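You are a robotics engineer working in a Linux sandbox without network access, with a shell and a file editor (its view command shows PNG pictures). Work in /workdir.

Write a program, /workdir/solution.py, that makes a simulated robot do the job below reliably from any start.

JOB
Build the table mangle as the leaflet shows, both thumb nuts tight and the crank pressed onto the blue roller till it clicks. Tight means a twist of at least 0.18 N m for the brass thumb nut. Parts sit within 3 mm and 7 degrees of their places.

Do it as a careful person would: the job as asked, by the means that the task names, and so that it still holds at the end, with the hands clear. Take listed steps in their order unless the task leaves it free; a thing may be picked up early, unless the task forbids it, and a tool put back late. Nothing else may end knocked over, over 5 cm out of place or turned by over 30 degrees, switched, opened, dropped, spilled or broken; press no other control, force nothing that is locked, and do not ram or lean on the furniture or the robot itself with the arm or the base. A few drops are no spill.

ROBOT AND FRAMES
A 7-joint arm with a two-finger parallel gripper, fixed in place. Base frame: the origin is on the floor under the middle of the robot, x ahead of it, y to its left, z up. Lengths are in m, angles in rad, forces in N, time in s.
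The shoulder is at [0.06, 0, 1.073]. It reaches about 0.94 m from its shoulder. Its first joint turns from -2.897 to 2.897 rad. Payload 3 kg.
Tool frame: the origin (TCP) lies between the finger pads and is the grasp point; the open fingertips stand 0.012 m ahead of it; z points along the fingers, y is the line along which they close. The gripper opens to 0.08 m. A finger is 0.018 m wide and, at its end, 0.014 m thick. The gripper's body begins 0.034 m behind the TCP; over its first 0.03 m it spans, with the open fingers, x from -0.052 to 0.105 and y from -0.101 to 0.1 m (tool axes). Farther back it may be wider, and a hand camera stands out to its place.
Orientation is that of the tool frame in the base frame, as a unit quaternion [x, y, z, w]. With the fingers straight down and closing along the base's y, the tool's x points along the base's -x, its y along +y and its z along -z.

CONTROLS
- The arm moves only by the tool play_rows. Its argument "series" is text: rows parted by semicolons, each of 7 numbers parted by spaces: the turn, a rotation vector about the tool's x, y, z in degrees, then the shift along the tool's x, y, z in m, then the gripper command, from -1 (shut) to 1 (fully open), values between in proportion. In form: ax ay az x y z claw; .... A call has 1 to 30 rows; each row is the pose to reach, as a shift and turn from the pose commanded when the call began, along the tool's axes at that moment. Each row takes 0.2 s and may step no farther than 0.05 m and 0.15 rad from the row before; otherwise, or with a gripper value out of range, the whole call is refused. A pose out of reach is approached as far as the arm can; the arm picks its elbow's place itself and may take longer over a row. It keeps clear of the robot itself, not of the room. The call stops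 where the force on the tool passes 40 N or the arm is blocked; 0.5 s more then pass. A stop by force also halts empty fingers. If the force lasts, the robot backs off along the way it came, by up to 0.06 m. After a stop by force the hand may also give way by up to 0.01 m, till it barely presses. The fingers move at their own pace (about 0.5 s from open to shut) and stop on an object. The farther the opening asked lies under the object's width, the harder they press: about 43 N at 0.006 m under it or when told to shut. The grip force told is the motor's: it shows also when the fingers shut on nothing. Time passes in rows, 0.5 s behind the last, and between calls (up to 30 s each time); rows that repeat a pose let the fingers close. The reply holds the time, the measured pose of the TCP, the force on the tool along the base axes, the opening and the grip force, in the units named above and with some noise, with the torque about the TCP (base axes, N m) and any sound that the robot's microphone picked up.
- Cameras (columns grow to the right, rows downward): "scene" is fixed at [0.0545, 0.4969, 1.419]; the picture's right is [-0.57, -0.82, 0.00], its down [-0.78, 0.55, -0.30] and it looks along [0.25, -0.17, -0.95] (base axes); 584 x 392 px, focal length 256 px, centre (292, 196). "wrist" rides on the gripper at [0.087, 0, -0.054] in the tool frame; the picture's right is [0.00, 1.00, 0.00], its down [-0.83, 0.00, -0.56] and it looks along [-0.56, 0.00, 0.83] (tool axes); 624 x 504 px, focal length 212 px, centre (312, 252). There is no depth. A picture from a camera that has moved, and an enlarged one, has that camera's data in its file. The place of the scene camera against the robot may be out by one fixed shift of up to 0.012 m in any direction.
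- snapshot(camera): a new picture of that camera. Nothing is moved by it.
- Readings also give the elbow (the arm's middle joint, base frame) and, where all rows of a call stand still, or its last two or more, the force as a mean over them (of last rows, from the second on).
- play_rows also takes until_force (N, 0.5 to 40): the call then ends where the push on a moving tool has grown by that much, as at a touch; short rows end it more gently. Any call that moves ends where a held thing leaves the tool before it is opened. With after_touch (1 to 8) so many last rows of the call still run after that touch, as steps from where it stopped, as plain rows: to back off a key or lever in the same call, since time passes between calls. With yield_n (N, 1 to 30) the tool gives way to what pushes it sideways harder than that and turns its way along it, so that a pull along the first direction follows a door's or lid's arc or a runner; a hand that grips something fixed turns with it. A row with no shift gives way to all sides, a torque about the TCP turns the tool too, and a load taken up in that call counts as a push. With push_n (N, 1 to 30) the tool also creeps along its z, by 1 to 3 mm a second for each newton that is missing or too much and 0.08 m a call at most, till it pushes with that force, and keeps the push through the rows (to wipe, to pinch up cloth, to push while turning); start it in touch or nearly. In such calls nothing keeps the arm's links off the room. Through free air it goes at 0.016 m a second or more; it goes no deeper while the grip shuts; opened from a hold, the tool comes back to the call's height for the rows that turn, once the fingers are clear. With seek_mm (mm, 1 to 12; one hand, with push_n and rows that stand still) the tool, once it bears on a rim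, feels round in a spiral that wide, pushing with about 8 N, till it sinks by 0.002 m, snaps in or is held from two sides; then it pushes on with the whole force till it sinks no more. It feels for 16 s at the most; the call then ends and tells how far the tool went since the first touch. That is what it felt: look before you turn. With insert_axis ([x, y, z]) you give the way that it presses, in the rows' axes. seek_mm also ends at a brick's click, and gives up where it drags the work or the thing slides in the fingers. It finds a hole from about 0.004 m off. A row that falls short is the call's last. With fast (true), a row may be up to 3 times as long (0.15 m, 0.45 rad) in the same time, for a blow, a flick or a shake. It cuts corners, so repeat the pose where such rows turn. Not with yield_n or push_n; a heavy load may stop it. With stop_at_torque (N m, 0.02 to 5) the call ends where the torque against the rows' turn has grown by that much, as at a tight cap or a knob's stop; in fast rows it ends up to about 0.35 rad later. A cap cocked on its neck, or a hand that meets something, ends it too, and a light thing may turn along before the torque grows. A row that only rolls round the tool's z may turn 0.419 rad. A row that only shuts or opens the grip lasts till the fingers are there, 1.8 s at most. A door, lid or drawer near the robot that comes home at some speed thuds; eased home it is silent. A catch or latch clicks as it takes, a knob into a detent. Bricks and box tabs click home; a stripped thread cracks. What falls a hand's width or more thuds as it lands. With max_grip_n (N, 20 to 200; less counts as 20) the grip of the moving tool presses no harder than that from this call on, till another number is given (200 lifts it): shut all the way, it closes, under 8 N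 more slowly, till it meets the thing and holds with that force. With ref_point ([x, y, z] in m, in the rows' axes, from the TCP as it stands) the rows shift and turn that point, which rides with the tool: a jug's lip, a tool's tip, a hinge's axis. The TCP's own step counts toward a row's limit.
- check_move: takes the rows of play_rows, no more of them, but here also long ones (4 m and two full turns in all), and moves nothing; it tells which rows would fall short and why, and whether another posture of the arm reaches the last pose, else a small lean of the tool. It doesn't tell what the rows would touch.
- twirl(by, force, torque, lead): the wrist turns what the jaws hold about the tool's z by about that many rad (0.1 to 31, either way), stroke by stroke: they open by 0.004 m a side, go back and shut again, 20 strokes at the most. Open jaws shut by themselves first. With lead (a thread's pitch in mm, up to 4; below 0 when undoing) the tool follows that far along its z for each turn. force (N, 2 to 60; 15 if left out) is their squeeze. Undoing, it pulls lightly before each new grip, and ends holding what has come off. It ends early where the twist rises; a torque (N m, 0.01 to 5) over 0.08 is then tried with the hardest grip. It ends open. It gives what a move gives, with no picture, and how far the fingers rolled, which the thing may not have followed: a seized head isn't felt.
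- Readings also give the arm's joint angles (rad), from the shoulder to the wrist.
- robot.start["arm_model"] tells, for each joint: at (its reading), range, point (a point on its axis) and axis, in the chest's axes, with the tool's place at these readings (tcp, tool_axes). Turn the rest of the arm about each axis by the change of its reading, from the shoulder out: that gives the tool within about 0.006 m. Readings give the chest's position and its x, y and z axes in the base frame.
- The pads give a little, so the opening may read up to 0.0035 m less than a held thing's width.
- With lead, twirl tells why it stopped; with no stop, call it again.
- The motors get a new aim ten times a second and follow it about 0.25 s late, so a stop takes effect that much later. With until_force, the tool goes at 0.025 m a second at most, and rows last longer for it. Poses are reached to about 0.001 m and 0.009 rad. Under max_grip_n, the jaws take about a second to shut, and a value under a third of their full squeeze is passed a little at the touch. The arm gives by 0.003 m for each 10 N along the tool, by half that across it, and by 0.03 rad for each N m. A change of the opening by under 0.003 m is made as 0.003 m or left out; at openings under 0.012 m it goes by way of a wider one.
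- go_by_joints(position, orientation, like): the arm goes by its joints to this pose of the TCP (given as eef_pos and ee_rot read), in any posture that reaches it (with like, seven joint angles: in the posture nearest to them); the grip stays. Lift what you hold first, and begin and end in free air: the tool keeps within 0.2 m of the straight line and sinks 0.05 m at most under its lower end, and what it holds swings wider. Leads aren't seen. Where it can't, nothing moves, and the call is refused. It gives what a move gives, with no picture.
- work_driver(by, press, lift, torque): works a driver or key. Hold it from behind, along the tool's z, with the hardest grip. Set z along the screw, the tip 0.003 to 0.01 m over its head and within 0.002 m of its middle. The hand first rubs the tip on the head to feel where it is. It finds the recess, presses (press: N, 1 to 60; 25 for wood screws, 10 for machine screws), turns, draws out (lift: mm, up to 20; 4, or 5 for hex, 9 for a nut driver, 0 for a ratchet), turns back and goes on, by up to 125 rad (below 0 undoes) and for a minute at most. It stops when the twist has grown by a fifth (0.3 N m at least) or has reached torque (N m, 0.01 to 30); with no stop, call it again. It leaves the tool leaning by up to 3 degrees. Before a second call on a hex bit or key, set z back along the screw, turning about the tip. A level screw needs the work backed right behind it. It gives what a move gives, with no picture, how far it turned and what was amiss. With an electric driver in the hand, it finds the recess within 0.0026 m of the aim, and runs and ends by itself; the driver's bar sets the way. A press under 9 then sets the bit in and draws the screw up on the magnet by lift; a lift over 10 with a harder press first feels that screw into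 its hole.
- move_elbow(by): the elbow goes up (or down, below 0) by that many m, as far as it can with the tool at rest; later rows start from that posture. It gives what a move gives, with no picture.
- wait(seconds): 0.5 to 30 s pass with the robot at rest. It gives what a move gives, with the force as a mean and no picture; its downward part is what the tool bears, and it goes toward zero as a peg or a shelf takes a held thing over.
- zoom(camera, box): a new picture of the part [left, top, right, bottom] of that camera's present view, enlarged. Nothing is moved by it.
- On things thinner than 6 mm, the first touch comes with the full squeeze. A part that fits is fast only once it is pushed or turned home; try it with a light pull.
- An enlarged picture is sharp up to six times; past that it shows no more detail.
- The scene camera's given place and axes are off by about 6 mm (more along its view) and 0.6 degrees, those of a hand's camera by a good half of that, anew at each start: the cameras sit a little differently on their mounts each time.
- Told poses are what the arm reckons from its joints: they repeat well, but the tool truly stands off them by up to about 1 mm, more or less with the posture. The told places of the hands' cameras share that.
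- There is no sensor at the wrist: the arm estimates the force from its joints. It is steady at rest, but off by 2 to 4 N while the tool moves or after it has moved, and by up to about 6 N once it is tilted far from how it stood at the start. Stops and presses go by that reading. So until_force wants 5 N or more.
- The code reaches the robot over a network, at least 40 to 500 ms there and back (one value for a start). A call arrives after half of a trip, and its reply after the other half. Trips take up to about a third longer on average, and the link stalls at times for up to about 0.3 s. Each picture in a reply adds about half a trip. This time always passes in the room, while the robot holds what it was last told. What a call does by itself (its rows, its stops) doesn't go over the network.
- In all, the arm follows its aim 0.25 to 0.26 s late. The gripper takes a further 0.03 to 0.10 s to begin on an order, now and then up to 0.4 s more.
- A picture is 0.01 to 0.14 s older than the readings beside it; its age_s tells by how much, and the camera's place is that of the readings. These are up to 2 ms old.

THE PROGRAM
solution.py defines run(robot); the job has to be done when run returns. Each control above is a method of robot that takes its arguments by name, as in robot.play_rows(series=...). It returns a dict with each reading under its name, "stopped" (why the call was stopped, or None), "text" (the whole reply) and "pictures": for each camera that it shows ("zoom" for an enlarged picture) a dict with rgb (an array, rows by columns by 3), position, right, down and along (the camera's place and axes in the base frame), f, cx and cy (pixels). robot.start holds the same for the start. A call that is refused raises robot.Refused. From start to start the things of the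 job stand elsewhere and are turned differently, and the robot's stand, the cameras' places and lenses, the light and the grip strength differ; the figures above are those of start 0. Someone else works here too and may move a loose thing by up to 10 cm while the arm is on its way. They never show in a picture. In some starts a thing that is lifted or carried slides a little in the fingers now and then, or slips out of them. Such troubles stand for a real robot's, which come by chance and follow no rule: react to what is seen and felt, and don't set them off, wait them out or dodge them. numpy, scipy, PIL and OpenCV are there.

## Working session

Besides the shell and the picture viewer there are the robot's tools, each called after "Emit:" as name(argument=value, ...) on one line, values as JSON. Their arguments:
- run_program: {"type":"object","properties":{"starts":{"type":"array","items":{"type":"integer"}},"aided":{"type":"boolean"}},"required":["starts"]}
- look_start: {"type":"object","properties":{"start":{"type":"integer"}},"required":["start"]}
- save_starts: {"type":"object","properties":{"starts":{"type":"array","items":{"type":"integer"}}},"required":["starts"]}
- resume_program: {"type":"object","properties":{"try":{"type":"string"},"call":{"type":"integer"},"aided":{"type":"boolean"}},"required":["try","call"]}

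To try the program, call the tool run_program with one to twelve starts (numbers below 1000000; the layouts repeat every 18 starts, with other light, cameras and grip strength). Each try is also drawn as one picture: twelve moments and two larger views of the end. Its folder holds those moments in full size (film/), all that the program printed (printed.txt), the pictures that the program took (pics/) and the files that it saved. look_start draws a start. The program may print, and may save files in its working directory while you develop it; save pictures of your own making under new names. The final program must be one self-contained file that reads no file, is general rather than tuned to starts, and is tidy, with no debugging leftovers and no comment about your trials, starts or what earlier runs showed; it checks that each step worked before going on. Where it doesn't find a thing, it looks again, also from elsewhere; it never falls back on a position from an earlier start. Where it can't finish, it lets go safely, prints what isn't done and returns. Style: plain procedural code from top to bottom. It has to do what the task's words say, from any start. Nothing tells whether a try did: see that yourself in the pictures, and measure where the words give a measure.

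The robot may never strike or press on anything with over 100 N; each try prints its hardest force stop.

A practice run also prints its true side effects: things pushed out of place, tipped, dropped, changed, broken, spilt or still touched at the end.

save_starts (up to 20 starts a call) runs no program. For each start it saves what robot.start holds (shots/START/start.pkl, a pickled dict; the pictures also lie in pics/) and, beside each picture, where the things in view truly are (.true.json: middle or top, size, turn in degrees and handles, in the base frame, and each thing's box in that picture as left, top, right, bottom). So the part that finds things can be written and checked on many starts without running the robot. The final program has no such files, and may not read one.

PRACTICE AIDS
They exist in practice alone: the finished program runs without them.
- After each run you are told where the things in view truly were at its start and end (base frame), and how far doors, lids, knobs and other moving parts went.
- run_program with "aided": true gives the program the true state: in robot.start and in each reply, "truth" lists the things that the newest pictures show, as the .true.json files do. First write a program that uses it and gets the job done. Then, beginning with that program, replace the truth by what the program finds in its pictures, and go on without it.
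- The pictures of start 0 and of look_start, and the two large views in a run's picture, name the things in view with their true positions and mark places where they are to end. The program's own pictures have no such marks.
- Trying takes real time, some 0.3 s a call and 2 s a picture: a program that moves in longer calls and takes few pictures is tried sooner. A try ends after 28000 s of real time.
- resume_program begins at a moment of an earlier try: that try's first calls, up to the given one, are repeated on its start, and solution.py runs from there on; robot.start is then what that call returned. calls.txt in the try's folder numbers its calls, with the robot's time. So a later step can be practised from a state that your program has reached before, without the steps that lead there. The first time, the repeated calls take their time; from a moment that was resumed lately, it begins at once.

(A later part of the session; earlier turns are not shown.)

```bash
cd /workdir && cat src/00_head.py src/10_geom.py src/15_parts.py src/20_kin.py src/30_move.py
```

```text
"""Builds the table mangle step by step, as its leaflet shows."""

from functools import cache
from types import SimpleNamespace

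import cv2
import numpy as np
from scipy.optimize import least_squares
from scipy.spatial import ConvexHull
from scipy.spatial.transform import Rotation

state = SimpleNamespace()


class Trouble(Exception):
    """A step did not go as it should."""


class Part:
    """A part of the mangle and its pose."""

    def __init__(self, name, T):
        self.name, self.T = name, T

# ---------------------------------------------------------------- poses

X, Y, Z = np.eye(3)
MM = 0.001


def unit(v):
    return v / (np.linalg.norm(v, axis=-1, keepdims=True) + 1e-12)


def pose(p=(0, 0, 0), R=np.eye(3)):
    T = np.eye(4)
    T[:3, :3], T[:3, 3] = R, p
    return T


def shift(x=0, y=0, z=0):
    """A translation given in millimetres."""
    return pose(np.array([x, y, z]) * MM)


def turn(axis, degrees):
    return pose(R=Rotation.from_rotvec(unit(np.asarray(axis, float)) * np.radians(degrees)).as_matrix())


def inv(T):
    return pose(-T[:3, :3].T @ T[:3, 3], T[:3, :3].T)


def apply(T, points):
    return np.asarray(points) @ T[:3, :3].T + T[:3, 3]


def rotvec(R):
    return Rotation.from_matrix(R[:3, :3]).as_rotvec()


def nudge(T, d):
    """T shifted by d[:3] and turned about its own origin by d[3:], both along the base axes."""
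    return pose(T[:3, 3] + d[:3], Rotation.from_rotvec(d[3:]).as_matrix() @ T[:3, :3])


def gap(A, B):
    """The nudge that takes B to A."""
    return np.r_[A[:3, 3] - B[:3, 3], rotvec(A[:3, :3] @ B[:3, :3].T)]


def distance(A, B):
    """How far two poses lie apart, in millimetres and degrees."""
    d = gap(A, B)
    return np.linalg.norm(d[:3]) / MM, np.degrees(np.linalg.norm(d[3:]))


def raised(T, mm):
    return shift(z=mm) @ T


def heading(v):
    return np.degrees(np.arctan2(v[1], v[0]))


def tilt_of(v):
    """Degrees between a direction and straight up."""
    return np.degrees(np.arccos(np.clip(unit(v)[2], -1, 1)))


# ---------------------------------------------------------------- shapes: unions of convex solids, given in millimetres

def box(xs, ys, zs):
    return np.array([(x, y, z) for x in xs for y in ys for z in zs], float)


def prism(axis, span, outline):
    """An outline in the two other coordinates, drawn out along an axis."""
    return np.array([np.insert(np.array(p, float), axis, s) for s in span for p in outline])


def lathe(axis, centre, profile, sides=36, phase=0.0):
    """A profile of (place along the axis, radius) turned about an axis through centre."""
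    a = phase + np.arange(sides) * 2 * np.pi / sides
    ring = np.c_[np.cos(a), np.sin(a)]
    return np.vstack([np.insert(centre + r * ring, axis, s, axis=1) for s, r in profile])


def both(solid, mirror):
    return [solid, solid * mirror]


def hull_of(points):
    """The planes of a convex solid, and its edges with the normals on their two sides."""
    hull = ConvexHull(points)
    eq = hull.equations
    planes = eq[np.unique(np.round(eq / [1, 1, 1, MM], 3) + 0.0, axis=0, return_index=True)[1]]
    edges = []
    for i, corners in enumerate(hull.simplices):
        for k, j in enumerate(hull.neighbors[i]):
            if j > i and eq[i, :3] @ eq[j, :3] < 0.9999:
                edges.append((*points[np.delete(corners, k)], eq[i, :3], eq[j, :3]))
    return planes, edges


def depth_in(shape, points):
    """Per point, how deep it lies in the shape; below zero it lies outside."""
    planes = shape["planes"]
    return -np.maximum.reduceat(points @ planes[:, :3].T + planes[:, 3], shape["first"], axis=1).min(1)


def make_shape(solids, step, holes=()):
    """Solids and hole rims (centre, normal, radius) as planes, and as points sampled along the edges."""
    solids = [s * MM for s in solids]
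    hulls = [hull_of(s) for s in solids]
    shape = {"solids": solids, "corners": np.vstack(solids), "planes": np.vstack([h[0] for h in hulls]),
             "first": np.cumsum([0] + [len(h[0]) for h in hulls[:-1]])}
    rows, owed = [], 0.5
    for a, b, n1, n2 in [e for h in hulls for e in h[1]]:
        owed += np.linalg.norm(b - a) / (step * MM)
        count = int(owed)
        owed -= count
        rows += [np.r_[a + (b - a) * (k + 0.5) / count, unit(b - a), n1, n2] for k in range(count)]
    p, along, n1, n2 = np.array(rows).reshape(-1, 4, 3).transpose(1, 0, 2)
    cos = (n1 * n2).sum(1, keepdims=True)
    out1, out2 = unit(n1 - cos * n2), unit(n2 - cos * n1)
    beyond1, beyond2, outside = (depth_in(shape, p + 0.3 * MM * d) > 0
                                 for d in (out1 - 0.1 * n2, out2 - 0.1 * n1, unit(n1 + n2)))
    real = (~beyond1 & ~beyond2 & ~outside) | (outside & (beyond1 ^ beyond2))
    rows = np.array(rows)[real]
    sharp = (cos[:, 0] < 0.85)[real]
    for centre, normal, radius in holes:
        u = unit(np.cross(normal, [0.3, 0.5, 0.8]))
        a = np.linspace(0, 2 * np.pi, max(12, int(2 * np.pi * radius / step)), endpoint=False)[:, None]
        spoke = np.cos(a) * u + np.sin(a) * np.cross(normal, u)
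        face = np.tile(normal, (len(a), 2))
        rows = np.vstack([rows, np.hstack([(centre + radius * spoke) * MM, np.cross(normal, spoke), face])])
        sharp = np.r_[sharp, np.ones(len(a), bool)]
    span = np.array([shape["corners"].min(0), shape["corners"].max(0)])
    shape.update(p=rows[:, :3], along=rows[:, 3:6], n1=rows[:, 6:9], n2=rows[:, 9:], sharp=sharp, span=span,
                 box=box(*span.T), skin=np.vstack([rows[::max(1, int(3 / step)), :3], shape["corners"]]))
    return shape


def trimmed(shape, keep):
    """The shape with only those edge points for which keep(x, y, z, direction) holds."""
    kept = keep(*shape["p"].T / MM, np.abs(shape["along"]).argmax(1))
    return {**shape, **{key: shape[key][kept] for key in ("p", "along", "n1", "n2", "sharp")}}


def hidden_by(shape, points, eye, grow=-0.05 * MM):
    """Per point, whether the shape stands between it and the eye (all in the shape's frame)."""
    planes = shape["planes"]
    start = points @ planes[:, :3].T + (planes[:, 3] - grow)
    rate = (planes[:, :3] @ eye + planes[:, 3] - grow) - start
    t = -start / np.where(np.abs(rate) < 1e-12, 1e-12, rate)
    enter = np.maximum.reduceat(np.where(rate < 0, t, 0), shape["first"], axis=1)
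    leave = np.minimum.reduceat(np.where(rate >= 0, t, 1), shape["first"], axis=1)
    return (np.maximum(enter, 0) < np.minimum(leave, 1)).any(1)


def seen_edges(shape, T, eye, screens=()):
    """Which edge points show from the eye; screens are other (shape, pose) that may stand in the way."""
    local = apply(inv(T), eye)
    ray = local - shape["p"]
    front1, front2 = (ray * shape["n1"]).sum(1) > 0, (ray * shape["n2"]).sum(1) > 0
    index = np.flatnonzero(np.where(shape["sharp"], front1 | front2, front1 ^ front2))
    index = index[~hidden_by(shape, shape["p"][index], local)]
    for other, place in screens:
        back = inv(place)
        index = index[~hidden_by(other, apply(back @ T, shape["p"][index]), apply(back, eye), 0.3 * MM)]
    return index

# ---------------------------------------------------------------- the mangle's parts and the hand, in millimetres
# The frame's x runs along the rollers toward the crank, its y away from the feed shelf, its z up from the work board.

FLIP_X, FLIP_Y, HALF_TURN = np.array([-1, 1, 1]), np.array([1, -1, 1]), np.array([-1, -1, 1])
UPRIGHT_X = 100
STUD_Y = 20
STUD_TOP = 158
POST_TOP = 134


def frame_solids():
    base = np.vstack([box((-118, 118), (-68, 50), (0, 10.5)), box((-116.5, 116.5), (-66.5, 48.5), (12,))])
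    post = prism(0, (94.1, 105.9), [(7.45, 30), (27.9, 30), (27.9, 110), (12.1, 110), (7.45, 104.5)])
    half = [box((94.1, 105.9), (-27.9, 27.9), (12, 30)), *both(post, FLIP_Y),
            *both(box((94.1, 105.9), (12.1, 27.9), (110, POST_TOP)), FLIP_Y),
            lathe(2, (UPRIGHT_X, -STUD_Y), [(POST_TOP, 2.95), (STUD_TOP - 1, 2.95), (STUD_TOP, 2)], 20),
            box((-60, 60), (29.3, 33), (12, 16.2))]
    pins = both(lathe(2, (65, -52), [(12, 3.95), (28.5, 3.95), (29.5, 3)], 20), FLIP_X)
    return [base] + half + [s * HALF_TURN for s in half] + pins


def holder_solids():
    """The pegs and chocks on the work board."""
    pegs = [lathe(2, at, [(0, r), (16, r)], 8, np.pi / 8) for *at, r in (
        (-230, -62.5, 4.8), (-170, -62.5, 4.8), (-325, -222.5, 4.3), (-195, -222.5, 4.3), (270, -182.5, 5.4))]
    chocks = [box((x - 2.6, x + 2.6), (-144.5, -120.5), (0, 4)) for x in (-361.3, -338.7, -301.3, -278.7)]
    cradles = [box((x - 5, x + 5), (y - 22, y + 22), (0, 8)) for x in (255, 375) for y in (-62, 13)]
    return pegs + chocks + cradles + [box((324, 334), (-195, -170), (0, 16))]


def bearing_solids():
    flange = prism(1, (-13.9, 13.9), [(6.9, 14), (11.5, 14), (11.5, 0), (8.3, 0), (6.9, 1.5)])
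    return both(flange, FLIP_X) + [box((-6.9, 6.9), (-6.95, 6.95), (0, 14))]


def roller_solids(right_end):
    return [lathe(0, (0, 0), [(-85.4, 17), (-83.4, 19), (83.4, 19), (85.4, 17)]),
            lathe(0, (0, 0), [(-116, 6.2), (-115.3, 6.9), (right_end - 0.7, 6.9), (right_end, 6.2)], 24)]


def gutter_shape():
    """The gutter's walls mirror the board, so only the edges of its floor and the outline of its rim count."""
    shape = make_shape([box((-92, 92), (-27.9, 27.9), (0, 3.5)), *both(box((-92, 92), (24.2, 27.9), (3.5, 14.5)), FLIP_Y),
                        *both(box((88.6, 92), (-24.2, 24.2), (3.5, 14.5)), FLIP_X)], 3)
    shape["sharp"] = shape["p"][:, 2] < 8 * MM
    return trimmed(shape, lambda x, y, z, axis: (z > 1) & (axis < 2))


def hand_solids(opening):
    y = opening / 2
    tip = [(s * (4.1 + 4.7 * np.cos(a)), 7.3 + 4.7 * np.sin(a)) for s in (1, -1) for a in np.radians(range(0, 91, 18))]
    outline = [(-8.8, -5.7), (8.8, -5.7)] + tip
    knee = prism(0, (-10.5, 10.5), [(y + 8, -5.7), (y + 15, -5.7), (y + 26, -22), (y + 26, -34), (y + 11, -34)])
    pads = both(prism(1, (y, y + 9.4), outline), FLIP_Y)
    return pads, both(prism(1, (y, y + 14.3), outline), FLIP_Y) + both(knee, FLIP_Y)


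FRAME = make_shape(frame_solids(), 3)
ROUGH_FRAME = make_shape(frame_solids(), 14)
HOLDERS = make_shape(holder_solids(), 3)
BOARD_SPAN = np.array([(-410, 470), (-282.5, 57.5)])
BOARD_HEIGHT = 9
BOARD = make_shape([box(*BOARD_SPAN, (-BOARD_HEIGHT, 0))], 8)
TABLE = make_shape([box((-900, 900), (-330, 600), (-60, -BOARD_HEIGHT))], 20)
LEAFLET = make_shape([prism(0, (-260, 260), [(70, -9), (340, -9), (340, 270), (230, 270)])], 20)
PALM = make_shape([
    np.vstack([box((-19.5, 19.5), (-96, 96), (-34,)), box((-21, 21), (-103, 103), (-42, -110)),
               box((-32, 32), (-15, 15), (-95, -110))]),
    box((-52, -31), (-17, 17), (-85, -48)),
    prism(1, (-14, 14), [(100, -50), (117, -72), (95, -88), (77, -66)]),
    prism(1, (-5, 5), [(85, -70), (90, -82), (30, -108), (25, -96)]),
    lathe(2, (0, 0), [(-108, 46), (-260, 46)], 10),
    box((-66, 0), (-95, 0), (-145, -110)), box((-10, 10), (40, 110), (-132, -90))], 5)
BODY = make_shape([PALM["solids"][0] / MM], 20)
CAMERA = pose([0.0864, 0, -0.0537], Rotation.from_matrix(
    [[0, -0.8268, -0.5624], [1, 0, 0], [0, -0.5624, 0.8268]]).as_matrix())

SHAPES = {
    "gutter": gutter_shape(),
    "brass bearing": make_shape(bearing_solids() + both(prism(0, (-6.7, 6.7), [(2, 14), (6.9, 14), (6.9, 15.8)]),
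                                                        FLIP_Y), 1.2),
    "plain roller": make_shape(roller_solids(116), 2.5),
    "blue roller": make_shape(roller_solids(124.4) + [lathe(0, (0, 0), [(124.4, 5.4), (138.4, 5.4), (139.4, 4.4)], 24)],
                              2.5),
    "black bearing": trimmed(make_shape(bearing_solids() + [lathe(2, (0, 0), [(14, 4.5), (22.8, 4.5), (24, 3.3)], 24)],
                                        1.2), lambda x, y, z, axis: (z > 0.1) | (np.abs(x) > 6.9)),
    "spring": make_shape([lathe(2, (0, 0), [(0, 7.6), (1.2, 8.5), (22.8, 8.5), (24, 7.6)], 24)], 1.2,
                         [((0, 0, 24), Z, 6.2), ((0, 0, 0), -Z, 6.2)]),
    "top bar": make_shape([box((-112, 112), (-29, 29), (0, 7.8)),
                           prism(1, (-6.7, 6.7), [(-56.8, 7.8), (56.8, 7.8), (40, 25.9), (-40, 25.9)])], 2.5,
                          [((s * UPRIGHT_X, -s * STUD_Y, z), n, 3.7) for s in (1, -1) for z, n in ((7.8, Z), (0, -Z))]),
    "thumb nut": make_shape([lathe(2, (0, 0), [(5, 13), (16, 13)], 12), lathe(2, (0, 0), [(0, 8), (5, 8)], 24)], 1.2,
                            [((0, 0, 16), Z, 3.25), ((0, 0, 0), -Z, 3.25)]),
    "feed shelf": make_shape([box((-84.9, 84.9), (-21.9, 21.9), (49.8, 55.9)),
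                              *both(lathe(2, (65, 0), [(0, 8), (49.8, 8)], 24), FLIP_X)], 2.5),
    "crank": make_shape([lathe(0, (0, 0), [(0, 11), (16, 11)], 24),
                         prism(0, (16, 21.8), [(-10.5, -10.6), (-10.5, 10.6), (67, -7.9), (67, 7.9)]),
                         lathe(0, (58, 0), [(21.8, 6), (32, 9.1), (58, 9.5), (64, 6)], 24)], 1.5,
                        [((0, 0, 0), -X, 5.7)]),
}

# ---------------------------------------------------------------- the arm's kinematics

def arm_chain(q):
    """Tool poses, joint axes and points on them in the base frame, for rows of joint angles."""
    q = np.atleast_2d(q)
    arm = state.arm
    R, p = np.tile(np.eye(3), (len(q), 1, 1)), np.tile(arm["chest"], (len(q), 1))
    axes, points = [], []
    for j in range(7):
        axes.append(R @ arm["axis"][j])
        points.append(R @ arm["point"][j] + p)
        K = np.cross(np.eye(3), unit(arm["axis"][j]))
        a = (q[:, j] - arm["at"][j])[:, None, None]
        R = R @ (np.eye(3) + np.sin(a) * K + (1 - np.cos(a)) * (K @ K))
        p = points[-1] - R @ arm["point"][j]
    T = np.tile(np.eye(4), (len(q), 1, 1))
    T[:, :3, :3], T[:, :3, 3] = R @ arm["tool_axes"].T, R @ arm["tcp"] + p
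    return T, np.stack(axes, 1), np.stack(points, 1)


def solve_joints(goals, seeds, rounds=25, elbow=0.0):
    """Joint angles near the seeds for tool poses; also how far (rad) they stay from the joints' limits, which is
    below zero for a pose out of reach. The third joint moves as freely as elbow says."""
    goals = np.reshape(goals, (-1, 4, 4))
    q = np.array(np.broadcast_to(seeds, (len(goals), 7)), float)
    freedom = np.array([1, 1, elbow, 1, 1, 1, 1])[:, None]
    for _ in range(rounds):
        T, axes, points = arm_chain(q)
        spin = Rotation.from_matrix(goals[:, :3, :3] @ T[:, :3, :3].transpose(0, 2, 1)).as_rotvec()
        miss = np.c_[goals[:, :3, 3] - T[:, :3, 3], 0.3 * spin]
        J = np.concatenate([np.cross(axes, T[:, None, :3, 3] - points), 0.3 * axes], 2) * freedom
        step = np.linalg.solve(J @ J.transpose(0, 2, 1) + 2e-4 * np.eye(7), J @ miss[..., None])[..., 0]
        q += step * np.minimum(1, 0.5 / (np.abs(step).max(1, keepdims=True) + 1e-9))
        q[:, 3] = np.maximum(q[:, 3], 0.5)
    return q, np.where(np.linalg.norm(miss, axis=1) < 2 * MM, 1, -1)


def joint_margin(q):
    low, high = state.arm["range"].T
    return np.minimum(np.minimum(q - low, high - q).min(-1), q[..., 3] - 0.55)


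def elbow_up(goals, wrist_roll=0):
    """Joint angles with the elbow up for tool poses, and their margins to the limits."""
    goals = np.reshape(goals, (-1, 4, 4))
    wrist = goals[:, :3, 3] - 0.2 * goals[:, :3, 2] - state.shoulder
    seeds = np.tile([0, 0.4, 0, 2.0, wrist_roll, 0.75, 0], (len(goals), 1))
    seeds[:, 0] = np.arctan2(wrist[:, 1], wrist[:, 0])
    seeds[:, 6] = seeds[:, 0] - np.arctan2(-goals[:, 0, 1], goals[:, 1, 1]) - wrist_roll
    q, reached = solve_joints(goals, seeds)
    middle = state.arm["range"][6].mean()
    q[:, 6] = (q[:, 6] - middle + np.pi) % (2 * np.pi) + middle - np.pi
    return q, np.minimum(reached, joint_margin(q))


def reach_margins(goals):
    """The margins for tool poses; where the tool leans far, the wrist may be rolled over to either side."""
    goals = np.reshape(goals, (-1, 4, 4))
    q, margins = elbow_up(goals)
    for roll in (-2, 2) if (goals[:, 2, 2] > -0.6).any() else ():
        margins = np.maximum(margins, elbow_up(goals, roll)[1])
    return q, margins


def track(path, q):
    """Follows tool poses with the least motion of the joints; gives the last angles and the least margin."""
    least = 1
    for goal in path:
        (q,), (reached,) = solve_joints(goal, q, 4, 1)
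        least = min(least, reached, joint_margin(q))
    return q, least

# ---------------------------------------------------------------- moving

FULL_OPENING = 80


def note(reply):
    """Keeps the readings of a reply."""
    state.reply = reply
    state.tool = pose(reply["eef_pos"], Rotation.from_quat(reply["ee_rot"]).as_matrix())
    state.joints = np.array(reply["joint angles"])
    state.width = reply["grip_width"] / MM
    state.force = np.array(reply["ft_force"])
    return reply


def line(A, B, step, degrees=7.5):
    """Poses from A (left out) to B, at most step millimetres and so many degrees apart."""
    mm, angle = distance(A, B)
    count = int(np.ceil(max(mm / step, angle / degrees) - 1e-3))
    return [nudge(A, gap(B, A) * k / count) for k in range(1, count + 1)]


def series(path):
    claw = np.clip(2 * state.opening / FULL_OPENING - 1, -1, 1)
    rows = [inv(state.aim) @ T for T in path]
    return ";".join(" ".join("%.5f" % v for v in (*np.degrees(rotvec(T)), *T[:3, 3], claw)) for T in rows)


def play(path, **options):
    """Runs the tool through the poses and tells whether it got to the end."""
    for first in range(0, len(path), 22):
        part = path[first:first + 22]
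        reply = note(state.robot.play_rows(series=series(part), **options))
        short = "out of reach" in reply["text"]
        if reply["stopped"] or short or "push_n" in options or "yield_n" in options:
            state.aim = state.tool
        else:
            state.aim = part[-1]
        if reply["stopped"] or short:
            return False
    return True


def move(*goals, step=45):
    """Goes through free air in straight lines."""
    path = []
    for goal in goals:
        path += line(path[-1] if path else state.aim, goal, step)
    follow(path)


def follow(path):
    if not play(path + path[-1:]):
        raise Trouble("a move was cut short: %s" % (state.reply["stopped"] or "out of reach"))
    mm, degrees = distance(state.tool, state.aim)
    if mm > 2 or degrees > 0.8:
        state.aim = state.tool


def set_opening(mm, **options):
    state.opening = mm
    play([state.aim], **options)


def at_height(T, z):
    return pose([T[0, 3], T[1, 3], z], T[:3, :3])


def crossings(start, goal):
    """The two straight ways between two poses, turning about the vertical one way and the other; the shorter first."""
    spin = (heading(goal[:, 1]) - heading(start[:, 1]) + 180) % 360 - 180
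    for spin in spin, spin - np.copysign(360, spin):
        unspun = goal @ pose(R=goal[:3, :3].T) @ turn(Z, -spin) @ pose(R=goal[:3, :3])
        mm, degrees = distance(start, unspun)
        count = int(np.ceil(max(mm / 45, np.hypot(spin, degrees) / 7.8, 1)))
        steps = [(nudge(start, gap(unspun, start) * t), t * spin) for t in np.arange(1, count + 1) / count]
        yield [nudge(T, np.r_[0, 0, 0, 0, 0, np.radians(angle)]) for T, angle in steps]


def feel(goal, way, force, stride=12):
    """Goes slowly along a way to a pose till the tool meets something, making up for the arm's own errors
    after each stride. Gives the millimetres that were left."""
    total = (goal - state.aim)[:3, 3] @ way / MM
    stops = [total, *np.linspace(total - min(5, total), 0, 1 + int(np.ceil((total - 5) / stride)))]
    if stride > total:
        stops = [total, 0]
    bias = np.zeros(3)
    for first, last in zip(stops, stops[1:]):
        start, end = (pose(-way * back * MM) @ goal for back in (first, last))
        if not play(line(pose(bias) @ start, pose(bias) @ end, 4), until_force=force):
            state.aim = pose(bias + way * ((state.tool - start)[:3, 3] @ way)) @ start
            break
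        miss = (end - state.tool)[:3, 3]
        log('   at %.0f' % last, g6(inv(state.frame) @ state.tool, inv(state.frame) @ end), state.force.round(1))  # dev
        bias = np.clip(bias + 0.6 * (miss - way * (miss @ way)), -2 * MM, 2 * MM)
    left = (goal - state.tool)[:3, 3] @ way / MM
    log('feel %.1f left %.1f F' % (total, left), state.force.round(1), state.reply['stopped'] and state.reply['stopped'][:40], g6(inv(state.frame) @ state.tool, inv(state.frame) @ goal))  # dev
    return left
```

```bash
cd /workdir && cat src/40_see.py src/45_frame.py src/50_find.py
```

```text
# ---------------------------------------------------------------- pictures, and fitting shapes to their edges

WRIST_SIZE = np.array([624, 504])


@cache
def hand_shapes(opening):
    pads, fingers = hand_solids(opening)
    return make_shape(pads, 0.8), make_shape(fingers, 2.5)


def as_view(picture):
    """A picture with its camera's pose; for the hand's camera that is set right by the measured mount."""
    axes = Rotation.from_matrix(np.c_[picture["right"], picture["down"], picture["along"]]).as_matrix()
    told = pose(picture["position"], axes)
    tool = told @ inv(CAMERA)
    pads, fingers = hand_shapes(round(state.width, 1))
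    return SimpleNamespace(rgb=picture["rgb"], soft=cv2.GaussianBlur(picture["rgb"].astype(np.float32), (0, 0), 0.8),
                           told=told, camera=told @ state.mount, tool=tool, f=picture["f"], pads=pads,
                           centre=np.array([picture["cx"], picture["cy"]]), screens=[(fingers, tool), (BODY, tool)])


def project(view, points):
    Q = apply(inv(view.camera), points)
    return Q[..., :2] / np.maximum(Q[..., 2:], 0.01) * view.f + view.centre


def rays_to_height(view, pixels, z):
    """Where the pixels' rays meet the level z."""
    flat = (np.asarray(pixels) - view.centre) / view.f
    ray = np.concatenate([flat, np.ones_like(flat[..., :1])], -1) @ view.camera[:3, :3].T
    return view.camera[:3, 3] + ray * (z - view.camera[2, 3]) / np.minimum(ray[..., 2:], -0.02)


def sample(image, pixels):
    at = (pixels - 0.5).astype(np.float32)
    return cv2.remap(image, at[..., 0], at[..., 1], cv2.INTER_LINEAR, borderMode=cv2.BORDER_REPLICATE)


def inside(view, pixels, border=4):
    return ((pixels > border) & (pixels < np.array(view.rgb.shape[1::-1]) - border)).all(-1)


def photo(points, margin=8):
    """A picture of the hand's camera, enlarged so that it just holds the points and a margin in millimetres."""
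    Q = apply(inv(state.tool @ CAMERA @ state.mount), np.reshape(points, (-1, 3)))
    scale = state.focal / np.maximum(Q[:, 2:], 0.03)
    pixels = Q[:, :2] * scale + WRIST_SIZE / 2
    low = np.clip((pixels - margin * MM * scale).min(0), 0, WRIST_SIZE)
    high = np.clip((pixels + margin * MM * scale).max(0), 0, WRIST_SIZE)
    half = WRIST_SIZE / 2 * np.clip(((high - low) / WRIST_SIZE).max(), 1 / 6, 0.95)
    middle = np.clip((low + high) / 2, half, WRIST_SIZE - half)
    reply = state.robot.zoom(camera="wrist", box=[int(round(v)) for v in (*(middle - half), *(middle + half))])
    return as_view(reply["pictures"]["zoom"])


def edge_points(shape, T, view, screens):
    """The shape's edge points that show: in the camera's frame, in pixels, and their normals in the picture."""
    index = seen_edges(shape, T, view.camera[:3, 3], screens)
    to_camera = inv(view.camera) @ T
    Q = apply(to_camera, shape["p"][index])
    flat = Q[:, :2] / np.maximum(Q[:, 2:], 0.01)
    along = shape["along"][index] @ to_camera[:3, :3].T
    normal = unit(along[:, :2] - flat * along[:, 2:])[:, ::-1] * [-1, 1]
    pixels = flat * view.f + view.centre
    keep = inside(view, pixels) & (Q[:, 2] > 0.02)
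    return Q[keep], pixels[keep], normal[keep]


def nearest_edges(view, pixels, normal, reach):
    """How many pixels along its normal each point lies from a picture edge, and that edge's contrast."""
    steps = np.arange(-reach - 2, reach + 3)
    across = pixels[:, None] + steps[None, :, None] * normal[:, None]
    sideways = normal[:, None, ::-1] * [-1, 1]
    profile = sum(sample(view.soft, across + k * sideways) for k in (-2, 0, 2)) / 3
    slope = np.linalg.norm(profile[:, 2:] - profile[:, :-2], axis=2) / 2
    before, here, after = slope[:, :-2], slope[:, 1:-1], slope[:, 2:]
    contrast = ((here >= before) & (here > after)) * here / (profile[:, 2:-2].mean(2) + 25)
    best = (np.minimum(contrast, 0.15) * np.exp(-0.5 * (steps[2:-2] / (0.6 * reach)) ** 2)).argmax(1)
    pick = np.arange(len(best)), best
    between = 0.5 * (before - after)[pick] / np.minimum((before - 2 * here + after)[pick], -1e-6)
    return steps[2:-2][best] + np.clip(between, -0.5, 0.5), contrast[pick]


def trust(mm, degrees, axes=np.eye(3)):
    """The weight of a belief about a pose that holds to so many millimetres and degrees along the axes."""
    spread = np.r_[np.broadcast_to(mm, 3) * MM, np.radians(np.broadcast_to(degrees, 3))]
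    both_axes = np.kron(np.eye(2), axes[:3, :3])
    return both_axes @ np.diag(spread ** -2.0) @ both_axes.T


def fit(shape, T, views, belief, reaches=(3, 2, 1.5, 1, 0.7, 0.5), screens=(), anchor=None):
    """Draws a shape onto the edges in the views, searching so many millimetres round it in turn.
    Gives the pose, the share of the shape's edge points that lie on a picture edge, and the pose's weight."""
    anchor = T if anchor is None else anchor
    for reach_mm in reaches:
        H, b, hits = np.zeros((6, 6)), np.zeros(6), [np.zeros(5)]
        for view in views:
            Q, pixels, normal = edge_points(shape, T, view, [*view.screens, *screens])
            if len(Q) < 5:
                continue
            per_mm = view.f * MM / np.median(Q[:, 2])
            reach = max(3, int(reach_mm * per_mm))
            offset, contrast = nearest_edges(view, pixels, normal, reach)
            rate = np.c_[normal, -(normal * Q[:, :2]).sum(1) / Q[:, 2]] * (view.f / Q[:, 2:]) @ view.camera[:3, :3].T
            J = np.c_[rate, np.cross(apply(view.camera, Q) - T[:3, 3], rate)]
            weight = np.clip((contrast - 0.01) / 0.04, 0, 1) / (1 + (offset / (0.4 * reach)) ** 2) / 4
            H += J.T @ (J * weight[:, None])
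            b += J.T @ (weight * offset)
            hits.append(np.clip((contrast - 0.015) / 0.03, 0, 1) * (np.abs(offset) < max(1.3, 0.4 * per_mm)))
        T = nudge(T, np.linalg.solve(H + belief, b + belief @ gap(anchor, T)))
    return T, np.concatenate(hits).mean(), H


def best_fit(shape, guesses, views, belief, reaches, screens=()):
    return max((fit(shape, T, views, belief, reaches, screens) for T in guesses), key=lambda result: result[1])


def silhouette(view, shape, T):
    mask = np.zeros(view.rgb.shape[:2], np.uint8)
    for solid in shape["solids"]:
        pixels = np.clip(project(view, apply(T, solid)) - 0.5, -4000, 4000)
        cv2.fillConvexPoly(mask, cv2.convexHull(np.int32(pixels * 8)), 1, shift=3)
    return mask


def edge_maps(view, shrink):
    """For eight directions of an edge's normal, how surely one lies at each pixel of the shrunk picture."""
    small = cv2.resize(view.rgb.astype(np.float32), None, fx=1 / shrink, fy=1 / shrink, interpolation=cv2.INTER_AREA)
    small = cv2.GaussianBlur(small, (0, 0), 0.8)
    down, right = np.gradient(small, axis=(0, 1))
    a = np.arange(8)[:, None, None, None] * np.pi / 8
    slope = np.linalg.norm(np.cos(a) * right + np.sin(a) * down, axis=3)
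    return np.clip((slope / (small.mean(2) + 25) - 0.02) / 0.08, 0, 1) * (slope / (slope.max(0) + 1e-6)) ** 6


def search(shape, guesses, view, cell, window, keep, tint=None):
    """Slides each guess over the picture, in steps of cell and by up to window millimetres; gives the best few as
    (score, pose). With a tint, the pixels of the right colour, the shape's first solid has to lie on those."""
    middle, body = shape["corners"].mean(0), shape["solids"][0]
    core = 0.3 * body.mean(0) + 0.7 * body[::1 + len(body) // 12]
    if not guesses:
        return []
    per_mm = view.f * MM / np.median([apply(inv(view.camera) @ T, middle)[2] for T in guesses[::7]])
    shrink = max(1, cell * per_mm)
    reach = int(window * per_mm / shrink) + 1
    maps = edge_maps(view, shrink)
    tint = np.ones_like(maps[0]) if tint is None else cv2.resize(np.float32(tint), maps.shape[:0:-1])
    maps = np.pad([*maps, tint], ((0, 0), (reach + 1,) * 2, (reach + 1,) * 2)).astype(np.float32)
    slides = np.mgrid[-reach:reach + 1, -reach:reach + 1].reshape(2, -1).T

    def slid(layers, pixels):
        column, row = (pixels / shrink).astype(int).T + reach + 1
        at = np.ravel_multi_index((layers, row, column), maps.shape, mode="clip")
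        return maps.take(at[:, None] + slides @ [1, maps.shape[2]], mode="clip").mean(0)

    found = []
    for T in guesses:
        _, pixels, normal = edge_points(shape, T, view, ())
        if len(pixels) < 20:
            continue
        some = np.linspace(0, len(pixels) - 1, min(len(pixels), 90)).astype(int)
        direction = np.round(np.arctan2(normal[some, 1], normal[some, 0]) * 8 / np.pi).astype(int) % 8
        scores = slid(direction, pixels[some]) * (0.2 + 0.8 * slid(8, project(view, apply(T, core))))
        centre = apply(T, middle)
        moved = rays_to_height(view, project(view, centre) + slides[scores.argmax()] * shrink, centre[2])
        found.append((scores.max(), pose(moved - centre) @ T))
    return sorted(found, key=lambda item: -item[0])[:keep]

# ---------------------------------------------------------------- finding the frame and measuring the camera's mount

def frame_guesses(view):
    """Poses that the frame may have, going by the largest red patches in a view from well above it."""
    r, g, b = np.moveaxis(view.soft + 8, -1, 0)
    red = (r > 1.55 * g) & (np.abs(g - b) < 0.3 * (r - g))
    red = cv2.erode(red.astype(np.uint8), np.ones((13, 13), np.uint8))
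    rows, columns = np.nonzero(red)
    cells, counts = np.unique(np.c_[columns, rows] // 36, axis=0, return_counts=True)
    seeds = (cells[np.argsort(-counts)[:8]] + 0.5) * 36
    return [pose(rays_to_height(view, seed, view.camera[2, 3] - depth)) @ turn(Z, yaw)
            for seed in seeds for depth in (0.41, 0.45, 0.49) for yaw in range(0, 360, 8)]


def adjust_mount(frame_fits, pad_fits):
    """Sets the camera's mount and the frame's pose so that all the fits, each a (view, pose, weight), agree."""
    terms = []
    for fits, doubt in (frame_fits, trust(0.5, 0.08)), (pad_fits, trust(0.1, 0.5)):
        for view, T, H in fits:
            weight = np.linalg.inv(np.linalg.inv(H + trust(50, 20)) + np.linalg.inv(doubt))
            terms.append((view, inv(view.camera) @ T, np.linalg.cholesky(weight).T, fits is pad_fits))

    def misses(d):
        mount, frame = nudge(np.eye(4), d[:6]), nudge(state.frame, d[6:])
        rows = [root @ gap(view.told @ mount @ seen, view.tool if pads else frame) for view, seen, root, pads in terms]
        return np.concatenate(rows + [np.sqrt(trust(4, 0.5)) @ d[:6], frame[:2, 2] / np.radians(0.02)])

    d = least_squares(misses, np.zeros(12), x_scale=MM).x
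    state.mount, state.frame = nudge(np.eye(4), d[:6]), nudge(state.frame, d[6:])
    return misses(d)


def calibrate(frame_views, pad_views):
    """Measures the mount from views of the frame and of the finger pads; gives the worst share of edges found."""
    frame_fits, pad_fits, shares = [], [], []
    for wide in True, False, False:
        shares.clear()
        for fits, views in (frame_fits, frame_views), (pad_fits, pad_views):
            fits.clear()
            for view in views:
                view.camera = view.told @ state.mount
                if views is frame_views:
                    shape, middle, offsets = FRAME, state.frame, box((-4, 4), (-4, 4), (0,))
                    belief, reaches = trust(10, 2), (8, 6, 4, 3, 2, 1.5, 1)[0 if wide else 4:]
                else:
                    view.screens = []
                    shape, middle, offsets = view.pads, view.tool, box((0,), (-2, 0, 2), range(-6, 7, 2))
                    belief, reaches = trust(3, 0.5), (2, 1.5, 1, 0.7, 0.5, 0.3)[0 if wide else 3:]
                guesses = [middle] + [middle @ shift(*offset) for offset in offsets if wide]
                T, share, H = best_fit(shape, guesses, [view], belief, reaches)
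                fits.append((view, T, H))
                shares.append(share)
            state.misses = adjust_mount(frame_fits, pad_fits)
    return shares

# ---------------------------------------------------------------- finding the loose parts

SMALL = "brass bearing", "black bearing", "thumb nut", "spring"
LARGE = "feed shelf", "gutter", "top bar", "plain roller", "blue roller"
YAWS = {"thumb nut": (0, 15), "spring": (0,), "brass bearing": range(0, 180, 12), "black bearing": range(0, 180, 12),
        "crank": range(0, 360, 8), "blue roller": range(0, 360, 4)}


def in_frame(points):
    """Points in the frame's millimetres."""
    return apply(inv(state.frame), points) / MM


def middle_of(name):
    return SHAPES[name]["span"].mean(0)


def ground_at(points):
    """The height of the board or the table under the points."""
    flat = in_frame(points)[..., :2]
    on_board = ((flat > BOARD_SPAN[:, 0]) & (flat < BOARD_SPAN[:, 1])).all(-1)
    return state.frame[2, 3] - BOARD_HEIGHT * MM * ~on_board


def resting(name, T, spot):
    """The part, turned like T, let down with its middle over a spot."""
    T = pose(spot - T[:3, :3] @ middle_of(name), T[:3, :3])
    corners = apply(T, SHAPES[name]["corners"])
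    return pose([0, 0, (ground_at(corners) - corners[:, 2]).max()]) @ T


def usual_turns(name):
    sides = (np.eye(4), turn(X, 180)) if name == "crank" else (np.eye(4),)
    return [turn(Z, yaw) @ side for side in sides for yaw in YAWS.get(name, range(0, 180, 4))]


def all_turns(name):
    """Turns that cover every way in which a small part can lie."""
    k = np.arange(170) + 0.5
    ups = [turn(Y, np.degrees(np.arccos(1 - 2 * i / 170))) @ turn(Z, 137.508 * i) for i in k]
    if name in ("thumb nut", "spring"):
        return [inv(up) for up in ups if name != "spring" or up[2, 2] > -0.1]
    return [turn(Z, yaw) @ up for up in ups if up[2, 1] >= 0 for yaw in range(0, 360, 15)]


def board_colour(view):
    pixels = project(view, apply(state.frame, box(range(-390, 460, 15), range(-265, -60, 15), (0,)) * MM))
    return np.median(sample(view.soft, pixels[inside(view, pixels)][None])[0], axis=0)


def tinted(name, pixels):
    """Which pixels have the part's colour, going by the board's grey."""
    r, g, b = np.moveaxis(pixels / state.grey, -1, 0)
    warm, light = (r - b) / (r + b + 0.3), (r + g + b) / 3
    red = (r > 1.5 * g) & (np.abs(g - b) < 0.35 * (r - g))
    grey, yellow = np.abs(warm) < 0.13, ((warm > 0.13) | (warm > 0.03) & (light > 1.6)) & ~red
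    black = grey & (light < 0.9)
    return {"gutter": grey, "spring": grey, "top bar": red, "blue roller": warm < -0.13, "black bearing": black,
            "crank": yellow | black}.get(name, yellow)


def colour_share(name, view, T):
    """How much of the part's outline is filled with the part's colour."""
    mask = cv2.erode(silhouette(view, SHAPES[name], T), np.ones((3, 3), np.uint8)) > 0
    for screen, place in view.screens:
        mask &= silhouette(view, screen, place) == 0
    return tinted(name, view.soft[mask]).mean() if mask.any() else 0


def widened(mask, pixels):
    size = 2 * int(round(pixels)) + 1
    return cv2.dilate(mask.astype(np.uint8), cv2.getStructuringElement(cv2.MORPH_ELLIPSE, (size, size))) > 0


def scale_of(view):
    """Pixels for each millimetre on the board."""
    return view.f * MM / (view.camera[2, 3] - state.frame[2, 3])


def stray_edges(view, things):
    """The pixels of sharp edges on the work area that no known thing accounts for."""
    pixels = np.dstack(np.meshgrid(*map(np.arange, view.rgb.shape[1::-1]))) + 0.5
    x, y, _ = np.moveaxis(in_frame(rays_to_height(view, pixels, state.frame[2, 3])), -1, 0)
    inward = np.minimum(np.minimum(x - BOARD_SPAN[0, 0], BOARD_SPAN[0, 1] - x),
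                        np.minimum(y - BOARD_SPAN[1, 0], BOARD_SPAN[1, 1] - y))
    known = np.abs(inward - 2) < 3
    for shape, T in [(FRAME, state.frame), (HOLDERS, state.frame), *view.screens, *things]:
        known |= silhouette(view, shape, T) > 0
    detail = np.linalg.norm(view.soft - cv2.GaussianBlur(view.soft, (0, 0), 1.2), axis=2)
    sharp = detail > 0.06 * (view.soft.mean(2) + 25)
    work_area = (np.abs(x - 30) < 500) & (y > -312) & (y < np.where(x < -260, 130, 62))
    return sharp & work_area & ~widened(known, 3.5 * scale_of(view))


def over_board(view, mask):
    """The pixels of a mask as points just over the board."""
    return rays_to_height(view, np.argwhere(mask)[:, ::-1] + 0.5, state.frame[2, 3] + 8 * MM)


def refine(name, guesses, views, screens):
    """The best of the guesses, drawn onto the views, with the share of its edges and colour that they bear out."""
    if not guesses:
        return None, 0, 0
    shape, level = SHAPES[name], trust((6, 6, 0.3), (0.1, 0.1, 8))
    reaches = np.array([3, 2.5, 2, 1.5, 1, 0.7]) * (2.2 if name in LARGE else 1.5 if name == "crank" else 1)
    T, share, _ = best_fit(shape, guesses, views, level, reaches, screens)
    if name in LARGE:
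        guesses = [T] + [slid for _, slid in search(shape, [T], views[0], 1.5, 45, 1, tinted(name, views[0].soft))]
        T, share, _ = best_fit(shape, guesses, views, level, reaches[2:], screens)
    leaning = best_fit(shape, [T, *guesses], views, trust((6, 6, 3), 3 if name in LARGE else 8), reaches, screens)
    if leaning[1] > share + 0.06:
        T, share, _ = leaning
    return T, share, colour_share(name, views[0], T)


def guess_near(name, turns, spot, window, view, keep):
    guesses = [resting(name, T, spot) for T in turns]
    return search(SHAPES[name], guesses, view, 1 if name in SMALL else 2, window, keep, tinted(name, view.soft))


def recognise(name, turns, spot, window, views, screens=(), keep=3):
    return refine(name, [T for _, T in guess_near(name, turns, spot, window, views[0], keep)], views, screens)


def large_parts(views, names, things):
    """The best match in the views for each of the named large parts, if it is good enough."""
    hunches = {name: [] for name in names}
    for view in views:
        points = over_board(view, stray_edges(view, things))
        cells, counts = np.unique(np.round(points[:, :2] / 0.09), axis=0, return_counts=True)
        for x, y in cells[counts > 25 * scale_of(view) ** 2] * 0.09:
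            for name in names:
                found = guess_near(name, usual_turns(name), np.array([x, y, state.frame[2, 3]]), 50, view, 2)
                hunches[name] += [(score, T, view) for score, T in found]
    matches = []
    for name in names:
        for _, T, view in sorted(hunches[name], key=lambda hunch: -hunch[0])[:8]:
            spot = apply(T, middle_of(name))
            others = [other for other in views if other is not view and inside(other, project(other, spot), 30)]
            T, edges, colour = refine(name, [T], [view] + others, things)
            shown = max(inside(v, project(v, apply(T, SHAPES[name]["p"]))).mean() for v in views)
            matches.append((edges * min(colour / 0.8, 1) * shown, name, T))
    found = {}
    for score, name, T in sorted(matches, key=lambda match: -match[0]):
        if state.debug: print('   %s %.2f' % (name, score), in_frame(apply(T, middle_of(name))).round())  # dev
        if score > 0.4 and all(clearance(SHAPES[name], T, SHAPES[other], place) > -4 for other, place in found.items()):
            if name not in found and state.debug == 0 and score < .75: print(name[:5], '%.2f' % score, end=' ')  # dev
            found.setdefault(name, T)
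    return [Part(name, T) for name, T in found.items()]


def small_spots(views, things):
    """Where something lies that is not among the known things, the plainest first: its place, its length
    and how much of it has the colour of each kind of part."""
    patches = []
    for view in views:
        stray = stray_edges(view, things)
        count, labels = cv2.connectedComponents(widened(stray, 4.5 * scale_of(view)).astype(np.uint8))
        patches += [(view, stray & (labels == k)) for k in range(1, count)]
    spots = []
    for view, mask in sorted(patches, key=lambda patch: -patch[1].sum() / scale_of(patch[0]) ** 2):
        points = over_board(view, mask)
        (x, y), sides, _ = cv2.minAreaRect(np.float32(points[:, :2] / MM))
        place = np.array([x * MM, y * MM, ground_at(np.array([x * MM, y * MM, 0])) + 8 * MM])
        if len(points) > 20 * scale_of(view) ** 2 and min(sides) > 7:
            if all(np.linalg.norm(place - other.place) > max(18, 0.4 * other.length) * MM for other in spots):
                spots.append(SimpleNamespace(place=place, length=max(sides), area=len(points) / scale_of(view) ** 2,
                                             tints={name: tinted(name, view.soft[mask]).mean() for name in SHAPES}))
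    return spots
```

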